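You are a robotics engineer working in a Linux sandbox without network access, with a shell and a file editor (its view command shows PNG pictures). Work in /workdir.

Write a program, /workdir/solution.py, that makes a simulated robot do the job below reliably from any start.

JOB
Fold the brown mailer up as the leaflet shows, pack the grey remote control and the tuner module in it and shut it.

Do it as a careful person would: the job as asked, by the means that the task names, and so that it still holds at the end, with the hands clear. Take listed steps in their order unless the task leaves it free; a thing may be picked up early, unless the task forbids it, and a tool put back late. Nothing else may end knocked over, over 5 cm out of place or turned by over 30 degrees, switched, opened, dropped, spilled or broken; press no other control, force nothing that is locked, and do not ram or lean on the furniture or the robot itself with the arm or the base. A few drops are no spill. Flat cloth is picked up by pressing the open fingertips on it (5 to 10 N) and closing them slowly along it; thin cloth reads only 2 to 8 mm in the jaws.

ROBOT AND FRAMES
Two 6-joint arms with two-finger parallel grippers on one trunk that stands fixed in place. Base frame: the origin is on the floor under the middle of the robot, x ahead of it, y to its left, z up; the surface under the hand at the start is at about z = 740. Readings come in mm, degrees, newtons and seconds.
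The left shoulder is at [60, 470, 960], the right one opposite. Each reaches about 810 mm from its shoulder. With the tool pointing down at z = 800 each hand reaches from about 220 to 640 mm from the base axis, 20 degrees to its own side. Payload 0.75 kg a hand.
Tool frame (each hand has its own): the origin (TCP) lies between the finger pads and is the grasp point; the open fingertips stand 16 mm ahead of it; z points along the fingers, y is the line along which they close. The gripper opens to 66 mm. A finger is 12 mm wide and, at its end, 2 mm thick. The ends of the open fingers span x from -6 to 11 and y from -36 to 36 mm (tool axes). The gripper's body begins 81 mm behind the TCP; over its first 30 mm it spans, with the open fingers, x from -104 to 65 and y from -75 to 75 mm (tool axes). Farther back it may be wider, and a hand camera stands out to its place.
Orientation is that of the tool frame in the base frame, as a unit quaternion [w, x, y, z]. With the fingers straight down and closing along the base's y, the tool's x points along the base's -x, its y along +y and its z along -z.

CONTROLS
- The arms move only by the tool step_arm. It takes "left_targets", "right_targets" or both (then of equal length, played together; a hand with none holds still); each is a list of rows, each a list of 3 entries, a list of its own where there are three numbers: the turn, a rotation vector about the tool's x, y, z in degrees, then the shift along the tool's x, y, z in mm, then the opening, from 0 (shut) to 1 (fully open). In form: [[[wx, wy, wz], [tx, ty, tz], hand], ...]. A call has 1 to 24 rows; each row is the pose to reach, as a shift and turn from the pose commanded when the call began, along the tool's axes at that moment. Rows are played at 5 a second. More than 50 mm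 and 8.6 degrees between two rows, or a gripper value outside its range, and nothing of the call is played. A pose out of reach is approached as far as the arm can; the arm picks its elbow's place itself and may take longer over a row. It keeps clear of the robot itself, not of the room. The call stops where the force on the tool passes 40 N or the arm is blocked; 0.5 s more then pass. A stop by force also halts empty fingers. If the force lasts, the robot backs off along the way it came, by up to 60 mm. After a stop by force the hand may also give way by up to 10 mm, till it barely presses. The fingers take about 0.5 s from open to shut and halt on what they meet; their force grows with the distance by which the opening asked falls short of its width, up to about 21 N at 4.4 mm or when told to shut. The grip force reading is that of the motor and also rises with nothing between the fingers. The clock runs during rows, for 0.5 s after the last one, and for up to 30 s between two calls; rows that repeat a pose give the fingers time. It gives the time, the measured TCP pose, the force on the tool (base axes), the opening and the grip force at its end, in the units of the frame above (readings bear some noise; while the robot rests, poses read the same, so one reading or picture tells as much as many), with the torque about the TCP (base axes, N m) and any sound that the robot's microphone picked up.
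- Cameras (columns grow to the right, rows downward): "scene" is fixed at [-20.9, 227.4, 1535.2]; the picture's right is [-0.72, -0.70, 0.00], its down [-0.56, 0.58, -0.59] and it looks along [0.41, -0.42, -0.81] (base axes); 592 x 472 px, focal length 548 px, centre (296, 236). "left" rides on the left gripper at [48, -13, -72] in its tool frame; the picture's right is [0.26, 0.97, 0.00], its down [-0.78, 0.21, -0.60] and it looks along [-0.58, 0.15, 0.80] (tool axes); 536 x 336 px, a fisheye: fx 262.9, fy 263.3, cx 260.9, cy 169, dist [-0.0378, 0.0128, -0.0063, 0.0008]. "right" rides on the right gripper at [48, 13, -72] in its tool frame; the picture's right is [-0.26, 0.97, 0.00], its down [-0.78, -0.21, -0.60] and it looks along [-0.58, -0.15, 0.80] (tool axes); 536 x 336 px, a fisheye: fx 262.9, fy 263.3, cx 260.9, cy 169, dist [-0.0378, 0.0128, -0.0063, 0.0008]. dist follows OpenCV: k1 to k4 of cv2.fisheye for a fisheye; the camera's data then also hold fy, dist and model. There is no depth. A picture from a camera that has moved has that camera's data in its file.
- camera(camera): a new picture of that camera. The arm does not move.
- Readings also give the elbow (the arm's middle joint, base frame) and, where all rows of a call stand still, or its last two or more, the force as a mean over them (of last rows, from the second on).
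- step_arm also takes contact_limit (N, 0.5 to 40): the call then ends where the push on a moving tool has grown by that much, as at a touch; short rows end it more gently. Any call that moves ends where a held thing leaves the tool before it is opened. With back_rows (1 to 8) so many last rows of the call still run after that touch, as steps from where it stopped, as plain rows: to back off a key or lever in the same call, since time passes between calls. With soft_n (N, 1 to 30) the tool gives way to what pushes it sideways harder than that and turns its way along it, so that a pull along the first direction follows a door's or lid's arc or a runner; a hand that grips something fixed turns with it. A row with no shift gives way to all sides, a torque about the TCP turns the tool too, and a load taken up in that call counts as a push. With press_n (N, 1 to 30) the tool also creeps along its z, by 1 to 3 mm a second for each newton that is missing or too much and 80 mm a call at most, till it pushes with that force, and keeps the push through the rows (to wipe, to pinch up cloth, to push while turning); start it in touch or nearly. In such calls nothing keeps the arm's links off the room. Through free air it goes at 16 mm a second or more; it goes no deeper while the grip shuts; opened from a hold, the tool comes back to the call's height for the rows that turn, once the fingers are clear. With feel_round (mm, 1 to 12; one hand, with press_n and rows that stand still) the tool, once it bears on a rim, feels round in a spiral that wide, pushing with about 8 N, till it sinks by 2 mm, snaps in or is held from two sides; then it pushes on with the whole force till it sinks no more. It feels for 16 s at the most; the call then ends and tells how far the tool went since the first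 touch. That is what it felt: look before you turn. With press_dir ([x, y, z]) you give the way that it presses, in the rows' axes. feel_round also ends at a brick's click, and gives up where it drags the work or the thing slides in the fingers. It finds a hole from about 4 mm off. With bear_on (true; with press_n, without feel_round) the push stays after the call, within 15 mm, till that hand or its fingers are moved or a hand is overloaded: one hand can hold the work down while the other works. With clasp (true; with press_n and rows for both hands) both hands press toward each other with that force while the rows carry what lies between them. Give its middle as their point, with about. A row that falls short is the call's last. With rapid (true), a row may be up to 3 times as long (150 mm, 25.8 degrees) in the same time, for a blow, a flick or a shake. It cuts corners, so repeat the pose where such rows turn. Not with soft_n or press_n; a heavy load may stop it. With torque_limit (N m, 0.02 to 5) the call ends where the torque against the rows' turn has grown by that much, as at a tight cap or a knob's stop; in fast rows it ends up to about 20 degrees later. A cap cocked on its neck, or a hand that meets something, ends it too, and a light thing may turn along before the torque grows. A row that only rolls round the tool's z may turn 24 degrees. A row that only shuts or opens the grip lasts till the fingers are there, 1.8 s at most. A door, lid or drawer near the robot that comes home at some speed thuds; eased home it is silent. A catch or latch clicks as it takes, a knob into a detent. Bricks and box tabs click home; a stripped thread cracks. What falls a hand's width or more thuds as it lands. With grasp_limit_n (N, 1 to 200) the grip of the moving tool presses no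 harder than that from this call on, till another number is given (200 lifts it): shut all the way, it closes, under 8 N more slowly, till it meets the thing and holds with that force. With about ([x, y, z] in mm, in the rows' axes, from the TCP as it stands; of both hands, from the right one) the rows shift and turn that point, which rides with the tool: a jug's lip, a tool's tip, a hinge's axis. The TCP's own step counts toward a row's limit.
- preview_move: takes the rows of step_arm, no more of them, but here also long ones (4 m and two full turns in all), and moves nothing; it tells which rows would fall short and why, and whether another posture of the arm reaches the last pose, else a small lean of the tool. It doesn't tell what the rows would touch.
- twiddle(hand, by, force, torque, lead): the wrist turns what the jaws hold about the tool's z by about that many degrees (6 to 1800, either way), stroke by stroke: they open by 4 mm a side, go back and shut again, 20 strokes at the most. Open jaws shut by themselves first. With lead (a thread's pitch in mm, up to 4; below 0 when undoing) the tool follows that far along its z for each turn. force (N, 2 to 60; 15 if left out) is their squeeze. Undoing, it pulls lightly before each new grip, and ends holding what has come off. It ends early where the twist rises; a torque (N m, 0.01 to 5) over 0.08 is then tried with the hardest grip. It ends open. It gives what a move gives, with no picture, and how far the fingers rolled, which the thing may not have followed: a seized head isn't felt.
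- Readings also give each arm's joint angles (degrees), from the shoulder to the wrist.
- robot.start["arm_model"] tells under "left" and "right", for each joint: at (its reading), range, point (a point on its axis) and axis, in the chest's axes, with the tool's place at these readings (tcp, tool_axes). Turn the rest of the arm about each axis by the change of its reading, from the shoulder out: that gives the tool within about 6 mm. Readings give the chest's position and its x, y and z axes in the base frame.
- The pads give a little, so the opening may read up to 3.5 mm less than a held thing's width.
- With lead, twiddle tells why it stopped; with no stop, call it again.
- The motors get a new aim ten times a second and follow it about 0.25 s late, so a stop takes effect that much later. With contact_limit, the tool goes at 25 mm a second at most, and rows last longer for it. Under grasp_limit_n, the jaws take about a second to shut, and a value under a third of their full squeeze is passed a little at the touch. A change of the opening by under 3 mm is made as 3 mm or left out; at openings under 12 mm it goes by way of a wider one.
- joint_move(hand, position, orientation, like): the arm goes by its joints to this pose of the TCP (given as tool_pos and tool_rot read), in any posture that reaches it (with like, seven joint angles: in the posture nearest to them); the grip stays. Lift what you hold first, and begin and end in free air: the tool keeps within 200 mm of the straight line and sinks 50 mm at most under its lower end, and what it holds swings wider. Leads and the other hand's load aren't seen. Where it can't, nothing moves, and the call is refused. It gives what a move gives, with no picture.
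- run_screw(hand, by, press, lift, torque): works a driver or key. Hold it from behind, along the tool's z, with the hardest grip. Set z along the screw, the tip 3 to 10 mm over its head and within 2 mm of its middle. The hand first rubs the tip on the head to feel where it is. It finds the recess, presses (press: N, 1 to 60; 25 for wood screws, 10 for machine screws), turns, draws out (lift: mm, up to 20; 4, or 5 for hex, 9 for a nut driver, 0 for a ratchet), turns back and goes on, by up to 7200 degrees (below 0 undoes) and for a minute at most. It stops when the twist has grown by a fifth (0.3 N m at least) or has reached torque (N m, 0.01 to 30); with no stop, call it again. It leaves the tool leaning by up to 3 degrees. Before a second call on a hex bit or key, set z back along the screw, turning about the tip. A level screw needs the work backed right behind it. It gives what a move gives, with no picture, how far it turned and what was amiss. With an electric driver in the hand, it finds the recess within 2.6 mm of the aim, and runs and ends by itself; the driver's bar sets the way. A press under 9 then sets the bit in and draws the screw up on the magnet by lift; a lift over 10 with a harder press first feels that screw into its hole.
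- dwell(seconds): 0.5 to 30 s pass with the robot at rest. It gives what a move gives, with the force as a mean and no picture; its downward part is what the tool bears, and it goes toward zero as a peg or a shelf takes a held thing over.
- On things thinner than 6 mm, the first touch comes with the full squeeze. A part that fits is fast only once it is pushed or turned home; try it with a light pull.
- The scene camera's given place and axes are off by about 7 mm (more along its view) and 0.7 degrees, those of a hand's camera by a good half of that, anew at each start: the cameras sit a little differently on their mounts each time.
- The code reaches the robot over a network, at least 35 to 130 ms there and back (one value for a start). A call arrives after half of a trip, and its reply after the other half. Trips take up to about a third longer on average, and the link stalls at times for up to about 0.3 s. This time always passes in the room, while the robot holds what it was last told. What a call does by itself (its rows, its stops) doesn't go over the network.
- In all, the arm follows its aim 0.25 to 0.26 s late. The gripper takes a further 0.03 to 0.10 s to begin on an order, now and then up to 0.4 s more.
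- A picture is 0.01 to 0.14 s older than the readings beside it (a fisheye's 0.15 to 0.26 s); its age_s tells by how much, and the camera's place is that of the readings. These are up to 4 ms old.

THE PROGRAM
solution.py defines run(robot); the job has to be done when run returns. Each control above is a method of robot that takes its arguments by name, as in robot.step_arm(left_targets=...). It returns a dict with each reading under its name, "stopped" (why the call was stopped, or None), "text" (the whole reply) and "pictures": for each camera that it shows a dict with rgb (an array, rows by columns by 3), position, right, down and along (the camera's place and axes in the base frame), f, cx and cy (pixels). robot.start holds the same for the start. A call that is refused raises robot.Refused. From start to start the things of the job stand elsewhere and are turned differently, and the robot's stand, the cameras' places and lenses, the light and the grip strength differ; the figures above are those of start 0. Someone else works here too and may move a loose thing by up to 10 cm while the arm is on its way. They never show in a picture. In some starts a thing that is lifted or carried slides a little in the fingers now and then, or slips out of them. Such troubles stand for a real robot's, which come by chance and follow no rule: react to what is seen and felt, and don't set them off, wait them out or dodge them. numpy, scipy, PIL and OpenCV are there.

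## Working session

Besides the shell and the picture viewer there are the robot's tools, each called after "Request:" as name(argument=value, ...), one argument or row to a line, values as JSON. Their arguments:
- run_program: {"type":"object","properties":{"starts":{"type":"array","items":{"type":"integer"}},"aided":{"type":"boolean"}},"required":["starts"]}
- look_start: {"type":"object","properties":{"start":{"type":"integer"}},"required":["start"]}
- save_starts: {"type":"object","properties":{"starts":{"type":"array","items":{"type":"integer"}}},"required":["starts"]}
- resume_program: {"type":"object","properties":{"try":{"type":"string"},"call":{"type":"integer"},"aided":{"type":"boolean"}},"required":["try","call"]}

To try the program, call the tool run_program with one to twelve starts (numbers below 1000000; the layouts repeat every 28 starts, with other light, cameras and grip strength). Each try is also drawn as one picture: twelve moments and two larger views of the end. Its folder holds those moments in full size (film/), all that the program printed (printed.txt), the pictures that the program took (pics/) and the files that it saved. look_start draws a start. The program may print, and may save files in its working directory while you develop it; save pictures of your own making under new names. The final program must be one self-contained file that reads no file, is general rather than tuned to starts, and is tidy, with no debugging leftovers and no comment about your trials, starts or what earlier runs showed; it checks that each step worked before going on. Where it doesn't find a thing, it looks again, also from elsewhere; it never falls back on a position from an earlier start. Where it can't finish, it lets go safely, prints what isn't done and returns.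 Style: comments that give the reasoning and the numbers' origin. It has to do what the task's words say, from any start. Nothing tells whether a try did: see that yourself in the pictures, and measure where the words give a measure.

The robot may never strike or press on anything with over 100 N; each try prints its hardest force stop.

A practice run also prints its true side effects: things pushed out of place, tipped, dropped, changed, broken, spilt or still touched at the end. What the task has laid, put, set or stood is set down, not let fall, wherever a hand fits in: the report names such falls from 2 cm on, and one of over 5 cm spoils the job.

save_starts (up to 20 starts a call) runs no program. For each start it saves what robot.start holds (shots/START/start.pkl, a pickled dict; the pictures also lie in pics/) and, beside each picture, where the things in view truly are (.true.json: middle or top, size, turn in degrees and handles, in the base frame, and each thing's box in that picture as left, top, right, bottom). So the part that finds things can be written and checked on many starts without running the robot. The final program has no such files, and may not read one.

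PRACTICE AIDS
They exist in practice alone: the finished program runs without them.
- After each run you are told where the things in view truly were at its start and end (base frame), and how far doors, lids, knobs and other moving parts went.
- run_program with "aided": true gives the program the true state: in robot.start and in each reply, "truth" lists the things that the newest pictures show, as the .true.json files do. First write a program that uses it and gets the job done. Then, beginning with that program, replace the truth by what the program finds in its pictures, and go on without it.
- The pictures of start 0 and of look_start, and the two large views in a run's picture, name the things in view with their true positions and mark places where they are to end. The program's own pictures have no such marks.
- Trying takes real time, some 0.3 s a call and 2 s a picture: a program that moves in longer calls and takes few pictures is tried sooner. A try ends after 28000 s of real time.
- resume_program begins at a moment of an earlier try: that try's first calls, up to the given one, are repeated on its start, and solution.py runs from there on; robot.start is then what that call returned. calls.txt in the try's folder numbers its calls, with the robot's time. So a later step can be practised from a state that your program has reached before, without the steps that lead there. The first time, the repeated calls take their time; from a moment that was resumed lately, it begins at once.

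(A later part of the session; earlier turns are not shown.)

```bash
cd /workdir && cat dev/f4.py dev/f5.py dev/m.py dry.py clear.py dv.py top.py tools.py
```

```text
ITEM={'right':('grey remote control',42),'left':('tuner module',40)}
def pack(b,h,X,Y,lean,extra=0,slide=None):
    name,w=ITEM[h]; t=[t for t in b.items if t['name']==name][0]; s=SIDE[h]
    opts=[aim(t['yaw']+90+k,90) for k in(0,180)]; P=lambda R,z:pose(A(*t['centre'][:2],740+z+16.5),R)
    R=max(opts,key=lambda R:margin(b.to_read(h,P(R,4),None)))
    b.jgo(h,P(R,100),1.); b.go(h,P(R,25),mm=15); b.go(h,P(R,6),mm=5,hold=1); b.go(h,P(R,6),0.,hold=2,grasp_limit_n=200); st(b,h,'grip',f=0); b.go(h,P(R,130),mm=15)
    track(b); k=max((90,-90),key=lambda k:margin(b.to_read(h,at_tip(b.B,(X,Y,10),rot((0,1,0),-lean)@aim(k,90)),None)))
    Q=lambda z,x=0,l=lean:at_tip(b.B,(X+x,Y,z),rot((0,1,0),-l)@aim(k,90),A(0,0,16.5)); z=2.8+5+w/2*np.sin(np.radians(lean))+extra; t=-np.tan(np.radians(lean))*.5
    V=Q(130,130*t); V[1,3]+=250*s; b.jgo(h,V); b.go(h,[Q(130,130*t),Q(z+8,8*t)],mm=15,hold=1); st(b,h,'over',f=0); b.go(h,Q(z),mm=3,hold=1); st(b,h,'down',f=0)
    g=(w+8)/66; b.go(h,Q(z),g,hold=2); st(b,h,'open',f=0); b.go(h,Q(z+25,25*t),mm=8); st(b,h,'off',[h],f=0)
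    if slide is not None:
        b.go(h,Q(z+25,25*t),0.,hold=2); b.go(h,Q(19,6),mm=4,hold=1); b.play({h:[(Q(19,6),0.,A(0,0,-2))]*2}); st(b,h,'on',f=0); d=slide-X
        b.play({h:[(Q(19,6+d*u,lean*(1-u*.2)),0.,A(-1.5,0,-2)) for u in np.linspace(0,1,12)]}); st(b,h,'slid',f=0); b.go(h,Q(60,d-2,lean*.8),1*0.,mm=10); st(b,h,'off',[h],f=0)
    b.go(h,Q(130,130*t),mm=15); st(b,h,'out',[h],f=0); b.go(h,V); b.jgo(h,PARK[h])
def hold_front(b,o):
    track(b); R=aim(-90,85,0); P=lambda z,y=28,x=-57:fp(b,o,(x,y,z),R)
    b.jgo(o,P(100,220,-75),.45); b.go(o,[P(90,28,-75),P(72),P(38)],mm=15,hold=1); b.go(o,P(38),0.,hold=2,grasp_limit_n=200); b.play({o:[(P(38),0.,A(0,0,-F)) for F in(3,6,8)]}); st(b,o,'hold',f=0)
def free_front(b,o):
    b.play({o:[(b.want[o],0.,A(0,0,0))]*2+[(b.want[o],.4)]*3}); b.go(o,[fp(b,o,p,aim(-90,85,0)) for p in((-57,28,72),(-75,28,90),(-75,220,100))]); st(b,o,'free',f=0)
def lidframe(b,lid=None):
    a=dict(b.ang); a['lid']=a['lid'] if lid is None else lid
    return panel_poses(np.eye(4),a)['lid']
def crease_tuck(b,h,top=112):
    track(b); Lf=lidframe(b)
    def G(a,y=53):
        T=Lf@turn_about((227.2,0,0),(0,-1,0),a)@pose((227.2+35,y,0),frame((0,-1,0),(0,0,1))); return fp(b,h,T[:3,3],T[:3,:3])
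    b.jgo(h,G(0,170),.6); b.go(h,G(0),mm=15,hold=1); b.go(h,G(0),0.,hold=2,grasp_limit_n=200); st(b,h,'pinch',f=0)
    for aa in (range(5,41,5),range(45,81,5),range(84,top+1,4)):
        b.ang['tuck']=aa[-1]; b.play({h:[(G(a),0.) for a in aa]}); st(b,h,f'tuck {aa[-1]}',f=0)
    b.ang['tuck']=57; b.play({h:[(G(a),0.) for a in range(top-7,55,-7)]}); b.go(h,b.want[h],.4,hold=2); b.go(h,G(57,150),mm=15); st(b,h,'off',[h],f=0)
def crease_wing(b,h,r=40,H=62):
    track(b); Lf=lidframe(b); R=frame((0,-1,0),(0,0,-1))@rot((0,1,0),15); f=-1
    def P(y,d,g=1.,F=(0,0)):
        T=Lf@pose((117.6+H,82.4+y,d),R); return fp(b,h,T[:3,3],T[:3,:3],g,f),g,force(b,h,Lf[:3,:3]@A(0,*F))
    b.jgo(h,P(95,-22)[0],1.); b.go(h,P(r,-22)[0],mm=15); st(b,h,'behind',[h],f=f); snap(b)
    def Q(a): c,s=cs(a); return P(r*c+2*s,r*s-2*c,1.,(-s,c))
    for aa in (range(-20,41,6),range(46,95,6),range(100,143,6)):
        b.ang['wing'+LR[h]]=aa[-1]; b.play({h:[Q(a) for a in aa]}); st(b,h,f'wing {aa[-1]}',f=f)
    b.play({h:[P(-32,1.4+33*g,g) for g in (.8,.6,.4,.2,.1,0,0,0)]},grasp_limit_n=10); st(b,h,'flat',[h],f=f)
    b.play({h:[P(-32,1.4+33*g,g) for g in (.3,.6,1)]+[P(y,d) for y,d in((-20,42),(0,45),(20,42),(40,40),(70,40))]},grasp_limit_n=200); b.ang['wing'+LR[h]]=87; st(b,h,'off',[h],f=f)
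def backstop(b,o,Y=36):
    track(b); R=aim(-114,30,-90); P=lambda x,y=Y,z=34:fp(b,o,(x,y,z),R)
    b.jgo(o,P(95,200,90),0.); b.go(o,[P(88,120,45),P(74)],mm=15); b.go(o,P(62),mm=3,hold=1); st(b,o,'stop',[o],f=0)
def shut(b,h,Y=10,r=39,tau=130):
    o=OTHER[h]; track(b); t0=b.ang['tuck']; l0=b.ang['lid']; lean=rot((1,0,0),-24)
    def spots(lid,tuck):
        T=panel_poses(np.eye(4),dict(b.ang,lid=lid,tuck=tuck)); return xf(T['tuck'],(227.2+r,Y,-1.4)),xf(T['lid'],(227.2-r,Y,-1.4)),T['tuck'][:3,2]
    def row(lid,tuck,pitch,g,off=0.):
        p,_,n=spots(lid,tuck); return fp(b,h,p-n*off,aim(0,pitch,90)@rot((0,1,0),-24),g,-1),g,force(b,h,n*np.interp(tuck,[t0,100],[0,2.5]))
    def clamp(lid,tuck,F,more=0):
        p,q,_=spots(lid,tuck); d=q-p; g=(np.linalg.norm(d)+more)/66; c,s=cs(lid)
        R=aim(0,np.degrees(np.arctan2(d[0],d[2])),90); return fp(b,h,q,rot(d,-24)@R,g,1),g,force(b,h,(-c*1.2,0,-s*1.2-F))
    V=row(l0,t0,72,1,25)[0]; W=V.copy(); W[1,3]+=200*SIDE[h]; b.jgo(h,W,1.); b.go(h,[V,row(l0,t0,72,1,4)[0]],mm=15,hold=1); st(b,h,'over',[h]); snap(b)
    def show(tag):
        st(b,h,tag,[h],f=-1); T=panel_poses(b.tB,b.tang); w=b.last[h+'_grip_width']/2*SIDE[h]
        b.say('    r',xf(inv(T['tuck'])@b.tool(h),(2,-w,16.5))-[227.2,0,0],xf(inv(T['lid'])@b.tool(h),(2,w,16.5))-[227.2,0,0],b.last[h+'_grasp_force'])
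    K=A([l0,t0,72,1],[10,80,86,1],[22,93,102,1])
    for a,c in zip(K,K[1:]):
        b.ang.update(lid=c[0],tuck=c[1]); b.play({h:[row(*k) for k in np.linspace(a,c,8)[1:]]}); show(f' {c}')
    b.ang.update(lid=24,tuck=tau); b.play({h:[clamp(l,t,F) for l,t,F in np.linspace((22,96,2.5),(24,tau,1.5),8)]+[clamp(24,tau,0)]}); show('clamp'); snap(b)
    for ll in(range(27,46,3),range(48,61,2),range(62,69,2)):
        b.ang.update(lid=ll[-1]); b.play({h:[clamp(l,tau,0) for l in ll]}); show(f' {ll[-1]}')
    snap(b); b.mark('tucked'); p0=spots(68,tau)[0]
    def last(lid,F):
        q=spots(lid,tau)[1]; p=A(np.interp(lid,[68,72,80,90],[p0[0],p0[0]-4,-62,-74]),Y,np.interp(lid,[68,90],[p0[2],72])); d=q-p; g=min(np.linalg.norm(d)/66,1)
        return fp(b,h,q,rot(d,-24)@aim(0,np.degrees(np.arctan2(d[0],d[2])),90),g,1),g,force(b,h,(0,0,-F))
    for ll in(range(69,77),range(78,91,2)):
        b.ang.update(lid=ll[-1],tuck=95); b.play({h:[last(l,3) for l in ll]}); show(f' {ll[-1]}')
    b.play({h:[last(90,F) for F in(5,7,9,9)]}); show('pressed'); snap(b); up(b,h,60); show('up')
def press_lid(b,h):
    b.go(h,b.want[h]@pose((0,0,-50))); st(b,h,'off',[h]); track(b)
    def top(lid,F,off=0): return fp(b,h,xf(panel_poses(np.eye(4),dict(b.ang,lid=lid))['lid'],(227.2-20,0,-1.4-off)),rot((1,0,0),-22)@aim(0,80,90)),0.,force(b,h,(0,0,-F))
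    b.go(h,top(66,0,20)[0],0.,hold=2); b.ang.update(lid=90,tuck=90)
    for ll in(range(66,81,2),range(82,91,2)): b.play({h:[top(l,3) for l in ll]}); st(b,h,'down',f=0)
    b.play({h:[top(90,F) for F in(5,7,8,8)]}); st(b,h,'pressed',[h],f=0); snap(b)
    up(b,h,60); st(b,h,'up',[h],f=0)
def slide_box(b,o,B):
    track(b); b.play({o:[(b.want[o],0.,A(0,0,-F)) for F in(4,1)]}); b.go(o,B@inv(b.B)@b.want[o],mm=5,deg=1.5,hold=1,F=(0,0,-1)); st(b,o,'slid',f=0); b.B=B
def nudge(b,h):
    R=aim(-90,15,0); P=lambda y:fp(b,h,(18,y,125),R)
    b.jgo(h,P(170),0.); b.go(h,[P(95),P(62)],mm=10); st(b,h,'nudge',f=0); b.go(h,P(170),mm=15); st(b,h,'off',f=0)
def main(b):
    import os
    b.restore('/workdir/runs/008_start10','cal'); b.B=b.tB=box_pose(float(os.environ['BX']),0,0); b.ang={}; b.tang={}
    b.note=lambda *a,**k:setattr(b,'ncall',b.ncall+1)
    prep(b); walls1(b); walls2(b); walls3(b); b.ang.update(back=90,front=90); h,o='right','left'
    side_roll(b,h); ridge(b,h); b.ang.update(outerR=90,topR=90,innerR=90); b.go(o,b.want[o],.4,F=(0,0,0)); up(b,o,90); b.jgo(o,PARK[o]); straddle(b,h); side_roll(b,o); ridge(b,o)
"""Kinematic stand-in for the robot: checks row limits and joint limits of a script before a real try."""
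from dv import *
import runpy
CHECK=os.environ.get('CHECK','1')=='1'; SNAPS=[]
class Refused(Exception): pass
class Fake:
    Refused=Refused
    def __init__(s,start):
        s.start=start; s.r=dict(start); s.T={h:read_pose(start,h) for h in SIDE}; s.q={h:joints(start,h) for h in SIDE}; s.n=0
    def step_arm(s,left_targets=None,right_targets=None,**k):
        s.n+=1
        for h,rows in(('left',left_targets),('right',right_targets)):
            if rows is None: continue
            assert len(rows)<=24; prev=np.eye(4)
            for i,(w,t,g) in enumerate(rows):
                D=pose(t,fromvec(w)); E=inv(prev)@D; prev=D
                assert np.linalg.norm(E[:3,3])<=50 and np.linalg.norm(rotvec(E[:3,:3]))<=8.6,(s.n,h,i,E[:3,3],rotvec(E[:3,:3]))
                q=ik(h,s.T[h]@D,s.q[h]); assert margin(q)>0,('limit',s.n,h,i,q); assert abs(q-s.q[h]).max()<60,('jump',s.n,h,q,s.q[h]); s.q[h]=q
            s.T[h]=T=s.T[h]@D; x=Rot.from_matrix(T[:3,:3]).as_quat()
            s.r=dict(s.r); s.r[h+'_tool_pos']=T[:3,3].tolist(); s.r[h+'_tool_rot']=x[[3,0,1,2]].tolist(); s.r[h+'_joint angles']=np.insert(s.q[h],2,0).tolist(); s.r[h+'_grip_width']=66*g
        return s.r
    def check(s,b,plan):
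        if not CHECK: return
        n=len(next(iter(plan.values()))); worst={}
        for i in sorted(set(list(range(0,n,2))+[n-1])):
            Ts=dict(b.want); gs=dict(b.grip)
            for h in plan: Ts[h]=plan[h][i][2]; gs[h]=plan[h][i][1]
            for k,v in clearances(b.B,b.ang,Ts,gs,list(plan)).items():
                if v<worst.get(k,(1e9,))[0]: worst[k]=(v,i)
        bad=[f'{a}/{c}:{v:.0f}@{i}' for (a,c),(v,i) in worst.items() if v<(15 if a=='l' or c in('deck','leaf') else 5) and not(a[1:]=='root' and 'ear' in c)]
        m=min(margin(e[3]) for p in plan.values() for e in p)
        import inspect; fr=[f'{f.function}:{f.lineno}' for f in inspect.stack() if f.function not in('check','play','go','jgo','run','<module>')][:2]
        if bad or m<12: print(b.ncall,fr,n,' '.join(bad),f'margin {m:.0f}' if m<12 else '')
    def snap(s,b): SNAPS.extend(render(b.B,b.ang,b.want,b.grip))
    def camera(s,camera): return dict(stopped=None,text='',pictures=s.start['pictures'],truth=s.start.get('truth'))
    def dwell(s,seconds): return s.r
if __name__=='__main__':
    st=pickle.load(open(f'shots/{sys.argv[1]}/start_t.pkl','rb')); os.makedirs('/tmp/dry',exist_ok=True); os.chdir('/tmp/dry')
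    
    if len(sys.argv)>2: st=dict(pickle.load(open(rundir(int(sys.argv[2]))+"/states.pkl","rb"))[sys.argv[3]]["last"],pictures=st["pictures"],text="")
    f=Fake(st)
    try: runpy.run_path('/workdir/solution.py')['run'](f); print('dry ok',f.n,'calls')
    except Exception as e:
        import traceback; print([f"{x.name}:{x.lineno}" for x in traceback.extract_tb(e.__traceback__)][2:],repr(e))
    finally:
        if SNAPS: mosaic(SNAPS,'/workdir/v/b.png',3,1)
"""Rough gripper shape and clearances, for dry runs and overlays."""
def _box(x,y,z,step=6.):
    ax=[np.linspace(a,b,max(2,int((b-a)/step)+1)) for a,b in(x,y,z)]; G=np.stack(np.meshgrid(*ax,indexing='ij'),-1); m=np.zeros(G.shape[:3],bool)
    m[[0,-1]]=True; m[:,[0,-1]]=True; m[:,:,[0,-1]]=True; return G[m]
def _finger(z0,z1):
    out=[]
    for z in np.arange(z0,z1,-3.):
        yi=np.interp(-z,[-16.5,50,74],[0,7,8]); yo=np.interp(-z,[-16.5,20,40,74],[2,20,25,26]); xa=np.interp(-z,[-16.5,42,56],[-3,-25,-19]); xb=np.interp(-z,[-16.5,42,56],[8,26,20])
        out.append(_box((xa,xb),(yi,yo),(z,z+.01),4.))
    return np.concatenate(out)
FTIP,FROOT=_finger(16.5,-25),_finger(-25,-82)
BODY=np.concatenate([_box((-19,19),(-75,75),(-98,-81)),_box((-37,12),(-18,18),(-134,-87)),_box((-68,-37),(-12,12),(-134,-118)),
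    xf(pose((-87,0,-117),rot((0,1,0),25)),_box((-23,23),(-22,22),(-13,13))),_box((-30,38),(-30,30),(-225,-134),9)])
def shape(h,g):
    cam=np.concatenate([_box((44,65),(-13*SIDE[h]-13,-13*SIDE[h]+13),(-92,-70)),_box((20,46),(-13*SIDE[h]-6,-13*SIDE[h]+6),(-90,-84))])
    fs=lambda F:np.concatenate([(F+[0,33*g,0])*[1,s,1] for s in(1,-1)])
    return {'tip':fs(FTIP),'root':fs(FROOT),'body':np.concatenate([BODY,cam])}
def poly_dist(P,poly):
    poly=np.array(poly,float); a=poly; e=np.roll(poly,-1,0)-a; d=P[:,None,:2]-a; t=np.clip((d*e).sum(-1)/(e*e).sum(-1),0,1)
    r=np.linalg.norm(d-t[...,None]*e,axis=-1).min(1)
    cr=((a[:,1]>P[:,None,1])!=((a+e)[:,1]>P[:,None,1]))&(d[...,0]<e[:,0]*d[...,1]/np.where(e[:,1]==0,1e-9,e[:,1]))
    return np.hypot(np.where(cr.sum(1)%2,0,r),P[:,2])-1.4
def clearances(B,ang,Ts,gs,hands):
    from scipy.spatial import cKDTree
    T=panel_poses(B,ang); out={}; W={h:{k:xf(Ts[h],v) for k,v in shape(h,gs[h]).items()} for h in SIDE}
    for h in hands:
        for k,P in W[h].items():
            Q=P[abs(P[:,1])<260]; out[h[0]+k,'leaf']=((float(os.environ.get('LEAF',660))-Q[:,0])*.866+(Q[:,2]-740)*.5).min() if len(Q) else 99
            if k=='tip': continue
            out[h[0]+k,'table']=(P[:,2]-np.where(abs(P[:,1])>235,18,0)).min()-740; out[h[0]+k,'deck']=np.hypot(np.maximum(P[:,0]-185,0),np.maximum(P[:,2]-833,0)).min()
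            for n in PANELS:
                Q=xf(inv(T[n]),P); Q=Q[abs(Q[:,2])<15]
                if len(Q): out[h[0]+k,n]=poly_dist(Q,PANELS[n][3]).min()
    al={h:np.concatenate(list(W[h].values())) for h in SIDE}
    out['l','r']=cKDTree(al['left']).query(al['right'][::2],distance_upper_bound=60)[0].min()
    return out
def draw_shape(im,pic,C,T,h,g,scale=1):
    for k,P in shape(h,g).items():
        for u in project(pic,C,xf(T,P[::3])): cv2.circle(im,tuple(((u+.5)*scale).astype(int)),0,{'tip':(0,0,255),'root':(0,255,0),'body':(255,255,0)}[k],1)
def render(B,ang,Ts,gs,views=((200,25),(270,10),(180,85)),size=420,k=1.0,at=(0,0,70)):
    ims=[]; T=panel_poses(B,ang)
    for az,el in views:
        R=aim(az+180,el,0); R=np.c_[-R[:,1],R[:,0],R[:,2]]; c=xf(B,at); im=np.full((size,size,3),255,np.uint8); it=[]
        pr=lambda P:((P-c)@R)
        for n in PANELS:
            P=np.array(PANELS[n][3],float); Q=pr(xf(T[n],np.c_[P,0*P[:,0]])); it.append((Q[:,2].mean(),Q))
        for d,Q in sorted(it,key=lambda a:-a[0]): u=(Q[:,:2]*k+size/2).astype(np.int32); cv2.fillPoly(im,[u],(150,200,230)); cv2.polylines(im,[u],True,(40,70,120),1,cv2.LINE_AA)
        for h in SIDE:
            for kk,P in shape(h,gs[h]).items():
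                for u in (pr(xf(Ts[h],P[::2]))[:,:2]*k+size/2).astype(int): cv2.circle(im,tuple(u),0,(200,0,0) if h=='left' else (0,0,200),1)
        ims.append(im)
    return ims
import glob,sys,os,json
exec(open('/workdir/dev/base.py').read()); exec(open('/workdir/dev/model.py').read())
from tools import mosaic
def rundir(n=None):
    ds=sorted(glob.glob('/workdir/runs/*')); return ds[-1] if n is None else [d for d in ds if os.path.basename(d).startswith('%03d_'%n)][0]
def load(n=None): return pickle.load(open(rundir(n)+'/log.pkl','rb'))
exec(open('/workdir/dev/fit0.py').read())
exec(open('/workdir/dev/bot.py').read())
def sheet(n=None,cam=None,idx=None,crop=None,scale=1,cols=3,over=False,out='/workdir/v/a.png',calls=None):
    ims=[]
    P=[e for e in load(n) if e['kind']=='pic' and (cam is None or e['cam'] in cam) and (calls is None or e['ncall'] in calls)]
    for e in (P if idx is None else [P[i] for i in idx]):
        h=e['cam']; pic=e['r']['pictures'][h]; im=np.clip(pic['rgb'][...,::-1].astype(float)**.8*3.2,0,255).astype(np.uint8)
        if h=='scene' and crop is None: im=im[68:404,28:564]
        if over and h!='scene': im=overlay(pic,e['tool'][h]@mount(h,e['x'][h]),e['B'],e['tang'],im=im.copy())
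        if crop: im=im[crop[1]:crop[3],crop[0]:crop[2]]
        im=cv2.resize(im,None,fx=scale,fy=scale,interpolation=cv2.INTER_CUBIC if scale>1 else cv2.INTER_AREA); cv2.putText(im,f"{e['ncall']}{h[0]}",(3,14),0,.5,(0,255,255),1); ims.append(im)
    mosaic(ims,out,cols,1)
exec(open('/workdir/clear.py').read())
from dv import *
def rect(pic,C=None,x0=180,x1=820,y0=-560,y1=520,k=.33,z=740):
    C=cam_pose(pic) if C is None else C
    X,Y=np.meshgrid(np.arange(x1,x0,-1/k),np.arange(y1,y0,-1/k),indexing='ij'); uv=project(pic,C,np.stack([X,Y,0*X+z],-1)).astype(np.float32)
    return cv2.remap(pic['rgb'],uv[...,0],uv[...,1],cv2.INTER_LINEAR),lambda P:np.c_[(y1-np.asarray(P)[:,1])*k,(x1-np.asarray(P)[:,0])*k]
if __name__=='__main__':
    ims=[]
    for s in range(28):
        st=pickle.load(open(f'shots/{s}/start.pkl','rb')); im,f=rect(st['pictures']['scene']); im=im[...,::-1].copy()
        for u in f(xf(box_pose(372,0,0),np.c_[OUT,0*OUT[:,0]])).astype(int): cv2.circle(im,tuple(u),0,(0,0,255),1)
        cv2.putText(im,str(s),(5,20),0,.7,(0,255,255),2); ims.append(im)
    mosaic(ims,'v/a.png',5,1)
import cv2, numpy as np, sys
def mosaic(paths, out, cols=2, scale=1.0):
    ims=[cv2.imread(p) if isinstance(p,str) else p for p in paths]
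    ims=[cv2.resize(i,None,fx=scale,fy=scale,interpolation=cv2.INTER_CUBIC if scale>1 else cv2.INTER_AREA) for i in ims]
    h=max(i.shape[0] for i in ims); w=max(i.shape[1] for i in ims)
    rows=(len(ims)+cols-1)//cols
    M=np.zeros((rows*h,cols*w,3),np.uint8)
    for k,i in enumerate(ims):
        M[(k//cols)*h:(k//cols)*h+i.shape[0],(k%cols)*w:(k%cols)*w+i.shape[1]]=i
    cv2.imwrite(out,M)
if __name__=='__main__':
    mosaic(sys.argv[4:],sys.argv[1],int(sys.argv[2]),float(sys.argv[3]))
```

```bash
cd /workdir && cat dev/model.py dev/fit0.py; cat /tmp/t1.py; ls runs | tr '\n' ' '; ls shots/10 shots/10/pics; cat shots/10/pics/*scene*.true.json | head -c 3000
```

```text
TABLE=740.; CARD=2.8
def _mirror(P): return [(x,-y) for x,y in P]
def _back(P): return [(-x,y) for x,y in P]
def _sym(P): return P+_mirror(P)[::-1]
_EAR=[(60.5,90),(60.5,140),(63,143),(99.5,143),(113.3,118.5),(115.3,90)]
PANELS={'floor':(None,None,None,_sym([(-56.4,93.3),(56.4,93.3)])),
 'front':('floor',(-56.4,0),(0,1),_sym([(-107.5,0.1),(-108.8,5),(-112.5,8.7),(-117.5,10),(-117.5,90),(-56.4,90)])),
 'back':('floor',(56.4,0),(0,-1),_sym([(56.4,90),(117.6,90)])),
 'lid':('back',(117.6,0),(0,-1),_sym([(117.6,82.4),(227.2,82.4)])),
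 'tuck':('lid',(227.2,0),(0,-1),_sym([(227.2,78.5),(260,78.5),(268.4,76.8),(275.6,72),(280.3,65),(282,56.5)]))}
for _n,_s in(('L',1),('R',-1)):
    _m=(lambda P:P) if _s>0 else _mirror
    PANELS['fear'+_n]=('front',(0,90*_s),(_s,0),_m(_back(_EAR)))
    PANELS['bear'+_n]=('back',(0,90*_s),(_s,0),_m(_EAR))
    PANELS['outer'+_n]=('floor',(0,93.3*_s),(_s,0),_m([(-58,93.3),(-58,154.4),(58,154.4),(58,93.3)]))
    PANELS['top'+_n]=('outer'+_n,(0,154.4*_s),(_s,0),_m([(-54,154.4),(-54,161.2),(54,161.2),(54,154.4)]))
    PANELS['inner'+_n]=('top'+_n,(0,161.2*_s),(_s,0),_m([(-54,161.2),(-51,221),(-40,221),(-38,224),(-21,224),(-19,221),(19,221),(21,224),(38,224),(40,221),(51,221),(54,161.2)]))
    PANELS['wing'+_n]=('lid',(0,82.4*_s),(_s,0),_m([(120.7,82.4),(122.3,92),(127.5,103.5),(136.5,114),(149.5,125),(166,135),(202.5,135),(220.5,82.4)]))
HINGES=[n for n in PANELS if n!='floor']
def panel_poses(B,ang):
    """B: pose of the box frame (origin on the table under the floor's middle)"""
    T={'floor':B@pose((0,0,CARD/2))}
    for n in HINGES:
        par,p,a,_=PANELS[n]; T[n]=T[par]@turn_about((*p,0),(*a,0),ang.get(n,0.))
    return T
def box_pose(x,y,yaw): return pose((x,y,TABLE),rz(np.radians(yaw)))
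def cam_pose(pic):
    U,_,V=np.linalg.svd(np.c_[pic['right'],pic['down'],pic['along']]); return pose(pic['position'],U@V)
def lens(pic,q):
    if 'dist' in pic:
        r=np.hypot(q[...,0],q[...,1])+1e-9; th=np.arctan2(r,q[...,2]); k=pic['dist']; t2=th*th
        td=th*(1+t2*(k[0]+t2*(k[1]+t2*(k[2]+t2*k[3]))))
        return np.stack([pic['f']*td*q[...,0]/r+pic['cx'],pic['fy']*td*q[...,1]/r+pic['cy']],-1)
    z=np.maximum(q[...,2],1.)
    return np.stack([pic['f']*q[...,0]/z+pic['cx'],pic['f']*q[...,1]/z+pic['cy']],-1)
def project(pic,C,P): return lens(pic,(np.asarray(P,float)-C[:3,3])@C[:3,:3])
def rays(pic,uv):
    uv=np.asarray(uv,float); x=(uv[...,0]-pic['cx'])/pic['f']; y=(uv[...,1]-pic['cy'])/pic.get('fy',pic['f'])
    if 'dist' not in pic:
        d=np.stack([x,y,np.ones_like(x)],-1); return d/np.linalg.norm(d,axis=-1,keepdims=True)
    td=np.hypot(x,y)+1e-9; th=td.copy(); k=pic['dist']
    for _ in range(6): t2=th*th; th=td/(1+t2*(k[0]+t2*(k[1]+t2*(k[2]+t2*k[3]))))
    return np.stack([np.sin(th)*x/td,np.sin(th)*y/td,np.cos(th)],-1)
def dense(P,step=3.):
    P=np.array(P,float); out=[]
    for a,b in zip(P,np.roll(P,-1,0)):
        n=int(np.linalg.norm(b-a)/step)+1; out+=[a+(b-a)*k/n for k in range(n)]
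    return np.array(out)
def overlay(pic,C,B,ang,scale=1,col=(0,255,255),im=None):
    if im is None: im=cv2.resize(pic['rgb'][...,::-1],None,fx=scale,fy=scale,interpolation=cv2.INTER_CUBIC)
    T=panel_poses(B,ang)
    for n in PANELS:
        P=dense(PANELS[n][3]); P=xf(T[n],np.c_[P,np.full(len(P),CARD/2)]); q=(P-C[:3,3])@C[:3,:3]
        uv=(lens(pic,q)+.5)*scale-.5; ok=q[:,2]>5
        for i in range(len(P)):
            if ok[i] and ok[i-1] and abs(uv[i]).max()<5000: cv2.line(im,tuple((uv[i-1]*16).astype(int)),tuple((uv[i]*16).astype(int)),col,1,cv2.LINE_AA,4)
    return im
TNAME={'front':'front wall','back':'back wall','lid':'lid','tuck':'tuck flap'}
for _n,_w in(('L','left'),('R','right')):
    for _k,_v in dict(fear='front ear',bear='back ear',outer='outer wall',top='wall top',inner='inner wall',wing='lid wing').items(): TNAME[_k+_n]=_w+' '+_v
def true_box(truth,ang=None):
    T={t['name']:t for t in (truth['things'] if isinstance(truth,dict) else truth)}; ang=dict(ang or {})
    for n in HINGES:
        t=T.get('brown mailer '+TNAME[n])
        if t: ang[n]=t['now']
    m=T.get('brown mailer')
    return (box_pose(m['centre'][0],m['centre'][1],m['yaw']+90) if m else None),ang
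from scipy.ndimage import map_coordinates
def flat_outline(step=4.):
    polys={n:np.array(PANELS[n][3],np.float32) for n in PANELS}; P=[];N=[]
    for n,poly in polys.items():
        sg=np.sign(cv2.contourArea(poly,True))
        for a,b in zip(poly,np.roll(poly,-1,0)):
            L=np.linalg.norm(b-a)
            if L<3: continue
            t=(b-a)/L; nn=sg*A(t[1],-t[0]); k=max(1,int(L/step))
            for i in range(k):
                p=a+(b-a)*(i+.5)/k
                if all(cv2.pointPolygonTest(o,tuple(map(float,p+nn*d)),True)<-1 for o in polys.values() for d in(2,5)): P.append(p);N.append(nn)
    return np.array(P,float),np.array(N)
OUT,OUTN=flat_outline()
def brownness(rgb):
    f=cv2.GaussianBlur(rgb.astype(np.float32),(0,0),.7)
    return (f[...,0]-f[...,1])+0.0*(f[...,1]-f[...,2])
def flat_matches(pic,C,B,rad,mask=None):
    rgb=pic['rgb'].astype(np.float32); H,W=rgb.shape[:2]
    P=xf(B,np.c_[OUT,np.full(len(OUT),CARD)]); Tn=np.c_[-OUTN[:,1],OUTN[:,0],0*OUTN[:,0]]@B[:3,:3].T; Nn=np.c_[OUTN,0*OUTN[:,0]]@B[:3,:3].T
    uv=project(pic,C,P); t=project(pic,C,P+Tn)-uv; o=project(pic,C,P+Nn)-uv
    n=np.c_[t[:,1],-t[:,0]]; n/=np.linalg.norm(n,axis=1,keepdims=True); n*=np.sign((n*o).sum(1))[:,None]
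    ok=(uv[:,0]>3)&(uv[:,0]<W-4)&(uv[:,1]>3)&(uv[:,1]<H-4)&(((P-C[:3,3])@C[:3,2])>10)
    s=np.arange(-rad-4,rad+4.01,.5); Q=uv[:,None]+n[:,None]*s[None,:,None]
    S=np.stack([map_coordinates(rgb[...,c],[Q[...,1],Q[...,0]],order=1,mode='nearest') for c in range(3)],-1)
    R=S[...,0]; card=(S[...,0]-S[...,1]>0.06*S[...,0])&(S[...,1]-S[...,2]>.08*S[...,0])&(R>70)
    g=R[:,6:-10]-R[:,10:-6]; sc=g*card[:,2:-14]*(~card[:,13:-3]|(R[:,12:-4]<.6*R[:,2:-14]))
    if mask is not None:
        m=map_coordinates(mask.astype(np.uint8),[Q[...,1],Q[...,0]],order=0,cval=1)>0; sc=sc*~m[:,8:-8]
    k=np.argmax(sc*np.exp(-(s[8:-8]/rad)**2),1); i=np.arange(len(k)); ok&=sc[i,k]>15
    k=np.clip(k,1,g.shape[1]-2); den=g[i,k-1]-2*g[i,k]+g[i,k+1]; sub=np.clip(np.where(den<0,.5*(g[i,k-1]-g[i,k+1])/np.minimum(den,-1e-6),0),-1,1)
    d=s[8:-8][k]+.5*sub
    return P[ok],(uv+n*d[:,None])[ok],n[ok]
def finger_mask(rgb):
    d=(cv2.GaussianBlur(rgb,(0,0),1).max(-1)<62).astype(np.uint8); d=cv2.morphologyEx(d,cv2.MORPH_OPEN,np.ones((7,7),np.uint8))
    return cv2.dilate(d,np.ones((9,9),np.uint8))>0
def fit_cam(pic,B,C0=None,rads=(40,30,20,12,8,5,3,3)):
    C0=cam_pose(pic) if C0 is None else C0; x=np.zeros(6); mask=finger_mask(pic['rgb'])
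    mk=lambda x:C0@pose(x[:3],fromvec(x[3:]))
    for rad in rads:
        P,uv,n=flat_matches(pic,mk(x),B,rad,mask)
        f=lambda x:np.r_[((project(pic,mk(x),P)-uv)*n).sum(1),x[:3]/20*rad/3,x[3:]/6*rad/3]
        r=least_squares(f,x,loss='cauchy',f_scale=rad/5); x=r.x
    e=r.fun[:-6]; sd=np.sqrt(np.diag(inv(r.jac.T@r.jac)))*.5
    return mk(x),len(e),np.median(abs(e)),sd
import sys,pickle,time,glob,json
ns={}
exec(''.join(open(f'/workdir/src/{n}.py').read() for n in('a_head','b_model','c_vision')),ns); globals().update(ns)
np.set_printoptions(precision=1,suppress=True,linewidth=200)
for s in range(0,40):
    st=pickle.load(open(f'/workdir/shots/{s}/start.pkl','rb')); T={}
    for f in glob.glob(f'/workdir/shots/{s}/pics/*.true.json'):
        j=json.load(open(f))
        for t in (j['things'] if isinstance(j,dict) else j): T[t['name']]=t
    m=T['brown mailer']; out=f'{s:2d}'; t0=time.time()
    for c,pic in sorted(st['pictures'].items())[::-1]:
        v=View(pic,stated_pose(pic)); sc,B=find_blank(v)
        out+=f' | {c[0]} {sc:.2f} '+' '.join('%4d'%x for x in(B[0,3]-m['centre'][0],B[1,3]-m['centre'][1],(yaw_of(B)-m['yaw']-90+180)%360-180))
        if c=='scene':
          for n,tn in(('tuner module','tuner module'),('remote control','grey remote control')):
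            sc,P=find_block(v,GOODS[n][0],(Plan.X<630)&(Plan.X>230)); t=T[tn]
            out+=f' | {n[0]} {sc:.2f} '+' '.join('%4d'%x for x in(P[0,3]-t['centre'][0],P[1,3]-t['centre'][1],(yaw_of(P)-t['yaw']+90)%180-90))
    print(out,'%.1f'%(time.time()-t0))
003_start10 004_start10 005_start10 006_start10 007_start10 008_start10 009_start10 010_start10 011_start10 012_start10 013_start10 014_start10 015_start10 016_start10 017_start10 018_start10 019_start10 020_start10 021_start10 022_start10 023_start10 024_start10 025_start10 026_start10 027_start10 028_start10 029_start10 030_start10 031_start10 032_start10 033_start10 034_start10 035_start10 036_start10 037_start10 038_start10 039_start10 040_start10 041_start10 042_start10 043_start10 044_start10 045_start10 046_start10 047_start10 048_start10 049_start10 050_start10 051_start10 052_start10 053_start10 054_start10 055_start10 056_start10 057_start10 058_start10 059_start10 060_start10 061_start10 062_start10 063_start10 064_start10 065_start10 066_start10 067_start10 068_start10 069_start10 070_start10 071_start10 072_start10 073_start10 074_start10 075_start10 076_start10 shots/10:
pics
start.pkl
start_t.pkl

shots/10/pics:
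000_left.json
000_left.png
000_left.true.json
000_right.json
000_right.png
000_right.true.json
000_scene.json
000_scene.png
000_scene.true.json
{"time_s": 0.0, "things": [{"name": "brown mailer", "centre": [372.0, -4.0, 741.0], "size": [186.0, 113.0, 3.0], "yaw": -90.0, "tilt": 0, "foot_top_z": [740.0, 743.0], "box": [242, 228, 347, 321]}, {"name": "grey remote control", "centre": [371.0, -353.0, 749.0], "size": [42.0, 132.0, 17.0], "yaw": 87.0, "tilt": 0, "foot_top_z": [740.0, 757.0], "box": [319, 143, 387, 169]}, {"name": "brown mailer inside", "top": [376.0, -3.0, 743.0], "size": [142.0, 86.0], "yaw": -90.0}, {"name": "tuner module", "centre": [395.0, 300.0, 748.0], "size": [40.0, 80.0, 17.0], "yaw": 51.0, "tilt": 0, "foot_top_z": [740.0, 757.0], "box": [174, 391, 227, 456]}, {"name": "brown mailer right front ear", "centre": [287.0, -119.0, 741.0], "handles": [[291.0, -139.0, 741.0]], "moves": "turns", "axis": [-1.0, -0.01, 0.0], "pivot": [284.0, -94.0, 741.0], "now": -0.0, "shut_open": [90.0, 0.0], "box": [348, 225, 383, 250]}, {"name": "brown mailer right outer wall", "centre": [372.0, -128.0, 741.0], "moves": "turns", "axis": [-1.0, -0.01, 0.0], "pivot": [372.0, -97.0, 741.0], "now": -0.0, "shut_open": [90.0, 0.0], "box": [283, 207, 356, 242]}, {"name": "brown mailer right wall top", "centre": [373.0, -161.0, 741.0], "moves": "turns", "axis": [-1.0, -0.01, 0.0], "pivot": [373.0, -158.0, 741.0], "now": 0.0, "shut_open": [90.0, 0.0], "box": [296, 206, 355, 220]}, {"name": "brown mailer right inner wall", "centre": [373.0, -195.0, 741.0], "handles": [[373.0, -217.0, 741.0]], "moves": "turns", "axis": [-1.0, -0.01, 0.0], "pivot": [373.0, -165.0, 741.0], "now": 0.0, "shut_open": [90.0, 0.0], "box": [297, 188, 361, 217]}, {"name": "brown mailer left front ear", "centre":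 [285.0, 111.0, 741.0], "handles": [[289.0, 130.0, 741.0]], "moves": "turns", "axis": [1.0, 0.01, 0.0], "pivot": [283.0, 86.0, 741.0], "now": -0.0, "shut_open": [90.0, 0.0], "box": [308, 320, 354, 355]}, {"name": "brown mailer front wall", "centre": [285.0, -4.0, 741.0], "moves": "turns", "axis": [-0.01, 1.0, 0.0], "pivot": [315.0, -4.0, 741.0], "now": 0.0, "shut_open": [90.0, 0.0], "box": [315, 243, 382, 331]}, {"name": "brown mailer left outer wall", "centre": [371.0, 120.0, 741.0], "moves": "turns", "axis": [1.0, 0.01, 0.0], "pivot": [371.0, 90.0, 741.0], "now": -0.0, "shut_open": [90.0, 0.0], "box": [226, 304, 315, 355]}, {"name": "brown mailer right back ear", "centre": [458.0, -118.0, 741.0], "handles": [[454.0, -137.0, 741.0]], "moves": "turns", "axis": [-1.0, -0.01, 0.0], "pivot": [460.0, -93.0, 741.0], "now": 0.0, "shut_open": [90.0, 0.0], "box": [251, 207, 290, 229]}, {"name": "brown mailer left wall top", "centre": [370.0, 154.0, 741.0], "moves": "turns", "axis": [1.0, 0.01, 0.0], "pivot": [370.0, 151.0, 741.0], "now": 0.0, "shut_open": [90.0, 0.0], "box": [227, 334, 300, 357]}, {"name": "brown mailer left inner wall", "centre": [370.0, 188.0, 741.0], "handles": [[370.0, 210.0, 741.0]], "moves": "turns", "axis": [1.0, 0.01, 0.0], "pivot": [370.0, 158.0, 741.0], "now": 0.0, "shut_open": [90.0, 0.0], "box": [212
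```

View /workdir/start0/pics/000_scene.png

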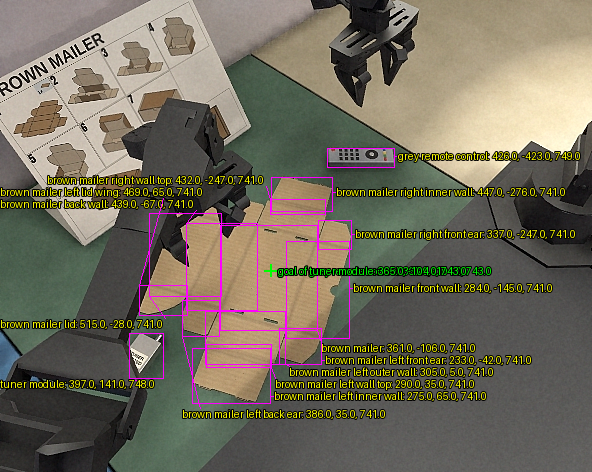

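```bash
cd /workdir && grep -l "STOP" runs/*/say.txt | tr '\n' ' '; echo; grep -h "STOP" runs/*/say.txt | cut -c1-150 | sort | uniq -c; cut -c1-150 runs/044_start10/say.txt | head -48; grep -h SOUND runs/*/say.txt | sort | uniq -c
```

```text
runs/009_start10/say.txt runs/019_start10/say.txt runs/020_start10/say.txt runs/028_start10/say.txt runs/032_start10/say.txt runs/033_start10/say.txt runs/035_start10/say.txt runs/037_start10/say.txt runs/043_start10/say.txt runs/051_start10/say.txt runs/053_start10/say.txt runs/054_start10/say.txt runs/056_start10/say.txt runs/059_start10/say.txt runs/074_start10/say.txt runs/075_start10/say.txt runs/076_start10/say.txt 
      1 STOP stopped in row 10 (right hand): the held thing left the tool; the commanded pose is now the measured one
      1 STOP stopped in row 12 (right hand): the arm was blocked; the commanded pos
      1 STOP stopped in row 14 (right hand): the force on the tool passed its limit at 40 N (the readings are from after the stop); the commanded pose is now 
      1 STOP stopped in row 2 (left hand): the force on the tool passed its limit at 40 N (the readings are from after the stop); the commanded pose is now th
      2 STOP stopped in row 2 (right hand): the force on the tool passed its limit 
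      1 STOP stopped in row 2 (right hand): the force on the tool passed its limit at 40 N (the readings are from after the stop); the commanded pose is now t
      1 STOP stopped in row 2 (right hand): the held thing left the tool; the comma
      1 STOP stopped in row 20 (right hand): the held thing left the tool; the comm
      2 STOP stopped in row 3 (left hand): the force on the tool passed its limit at 40 N (the readings are from after the stop); the commanded pose is now th
      1 STOP stopped in row 4 (left hand): the held thing left the tool; the commanded pose is now the measured one
      1 STOP stopped in row 5 (right hand): the force on the tool passed its limit 
      1 STOP stopped in row 5 (right hand): the force on the tool passed its limit at 40 N (the readings are from after the stop); the commanded pose is now t
      2 STOP stopped in row 5 (right hand): the held thing left the tool; the commanded pose is now the measured one
      1 STOP stopped in row 6 (right hand): the arm was blocked; the commanded pose
      4 STOP stopped in row 6 (right hand): the held thing left the tool; the commanded pose is now the measured one
hold r #45 tip [-1.3 41.4  5.4] F [-6 -4 20] w 0.0  B [372.  -3.] 0
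shut l #49 tip [ 82.2 144.8   0.1] F [-6 13 10] w 61.9  B [372.  -3.] 0
 21 2.7 l #50 tip [ 82.8 143.   10.6] F [ 4  4 -5] w 61.0 bearL=11 B [373.  -3.] 0
 53 3.1 l #51 tip [ 83.5 126.5  39.7] F [-6 12  6] w 61.0 bearL=49 B [373.  -3.] 0
 off l #54 tip [ 80.1 152.3  38.9] F [ 8 -7 -5] w 66.1 bearL=20 B [373.  -3.] 0
 under l #55 tip [ 78.3 137.2   6.1] F [-6  5  3] w 52.9  B [373.  -3.] 0
 up l #56 tip [ 80.1 117.1  28.2] F [-2  2 -3] w 53.2 bearL=52 B [373.  -3.] 0
 up l #57 tip [81.  94.6 39.4] F [-8  8  2] w 53.2 bearL=88 B [373.  -3.] 0
 folded l #59 tip [82.9 51.3 13.8] F [-8  9  3] w 53.2 bearL=166 B [373.  -3.] 0
ear l #60 tip [ 81.1 102.  101.8] F [ 2 -2 -5] w 52.9 bearL=87 B [373.  -3.] 0
shut l #64 tip [-81.4 144.2  -0.7] F [-4 16  9] w 60.5  B [373.  -3.] 0
 21 3.3 l #65 tip [-81.9 141.9  13.9] F [ 1  7 -4] w 59.4 fearL=16 B [373.  -3.] 0
 53 2.8 l #66 tip [-81.6 117.9  45.2] F [1 6 5] w 55.7 fearL=60 B [373.  -3.] 0
 off l #69 tip [-82.1 150.9  42.9] F [ 5 -7 -4] w 65.8 fearL=26 B [373.  -3.] 0
 under l #70 tip [-83.8 138.    9. ] F [-3  5  1] w 52.9  B [373.  -3.] 0
 up l #71 tip [-82.6 115.2  32.7] F [-1  4 -3] w 52.9 fearL=61 B [373.  -3.] 0
 up l #72 tip [-81.6  94.5  40.6] F [-4  7  1] w 53.2 fearL=88 B [373.  -3.] 0
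 folded l #74 tip [-81.2  53.2  14.9] F [-3  6  3] w 52.9 fearL=162 B [374.  -3.] 0
ear l #75 tip [-83.4 101.4 105.5] F [ 2 -1 -6] w 52.9 fearL=85 B [374.  -3.] 0
shut l #79 tip [ -2.5 221.6  -1.2] F [-2 18 15] w 60.8  B [374.  -3.] 0
 21 7.8 l #80 tip [ -3.4 219.   17. ] F [ 2 15 -2] w 58.5 topL=8 innerL=9 B [374.  -4.] 0
 44 5.9 l #81 tip [ -2.7 201.9  43.8] F [-3 16  9] w 48.7 topL=4 innerL=45 B [374.  -4.] 0
 off l #84 tip [ -5.  228.7  42.2] F [ 6 -5 -4] w 65.5 topL=0 innerL=19 B [374.  -4.] 0
hold l #92 tip [-0.6 41.1  4.6] F [-2  3 20] w 0.0  B [375.  -3.] 0
shut r #96 tip [ 82.1 141.9   0.4] F [-11 -16   8] w 59.1  B [375.  -3.] 0
 21 3.1 r #97 tip [ 82.2 139.5  14.4] F [ 0 -8 -3] w 58.0 bearR=16 B [375.  -3.] 0
 53 3.5 r #98 tip [ 82.7 126.   38.3] F [ -9 -14   7] w 58.2 bearR=46 B [375.  -3.] 1
 off r #101 tip [ 80.9 152.   39. ] F [10  8 -4] w 66.1 bearR=18 B [375.  -3.] 1
 under r #102 tip [ 79.5 137.5   6.8] F [-7 -5  2] w 52.9  B [375.  -3.] 1
 up r #103 tip [ 79.8 117.2  27.6] F [-1 -3 -4] w 53.2 bearR=49 B [375.  -3.] 1
 up r #104 tip [81.1 94.7 38.1] F [-8 -7  2] w 53.2 bearR=83 B [375.  -3.] 1
 folded r #106 tip [82.3 52.8 13.1] F [-10 -10   2] w 53.2 bearR=165 B [375.  -3.] 1
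ear r #107 tip [ 79.2 101.9 101.8] F [ 0  1 -5] w 52.9 bearR=87 B [375.  -3.] 1
shut r #111 tip [-81.6 142.2  -0.1] F [ -3 -12  10] w 61.0  B [376.  -3.] 0
 21 2.5 r #112 tip [-82.7 139.5  15.6] F [ 1 -6 -6] w 59.9 fearR=18 B [375.  -3.] 0
 53 3.2 r #113 tip [-82.7 123.1  40.7] F [-2 -9  2] w 58.2 fearR=51 B [375.  -3.] 0
 off r #116 tip [-82.  150.   43.6] F [ 5  6 -3] w 66.1 fearR=21 B [375.  -3.] 0
 under r #117 tip [-82.8 139.3   8. ] F [-4 -6  1] w 52.9  B [375.  -3.] 0
 up r #118 tip [-82.4 117.4  31.6] F [ 0 -3 -4] w 53.2 fearR=56 B [375.  -3.] 0
 up r #119 tip [-81.9  94.2  40.5] F [-3 -7  2] w 53.2 fearR=85 B [375.  -3.] 0
 folded r #121 tip [-81.3  53.2  14.7] F [-3 -7  4] w 53.2 fearR=162 B [375.  -3.] 0
ear r #122 tip [-84.5 102.9 107.3] F [-1  0 -5] w 52.9 fearR=85 B [375.  -3.] 0
MARK ears call 122
shut r #126 tip [ -4.  219.8  -0.1] F [ -6 -22  12] w 62.2  B [375.  -3.] 0
 21 8.1 r #127 tip [ -4.7 217.4  16.9] F [  1 -16  -2] w 58.0 topR=8 innerR=9 B [375.  -2.] 0
 44 6.7 r #128 tip [ -4.9 198.7  45.4] F [ -4 -15  12] w 47.6 topR=3 innerR=48 B [375.  -2.] 0
 off r #131 tip [ -3.6 226.9  42.1] F [ 6  5 -4] w 65.8 topR=0 innerR=21 B [376.  -2.] 0
MARK prep call 132
      3 SOUND heard click, click
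      1 SOUND heard thud
```

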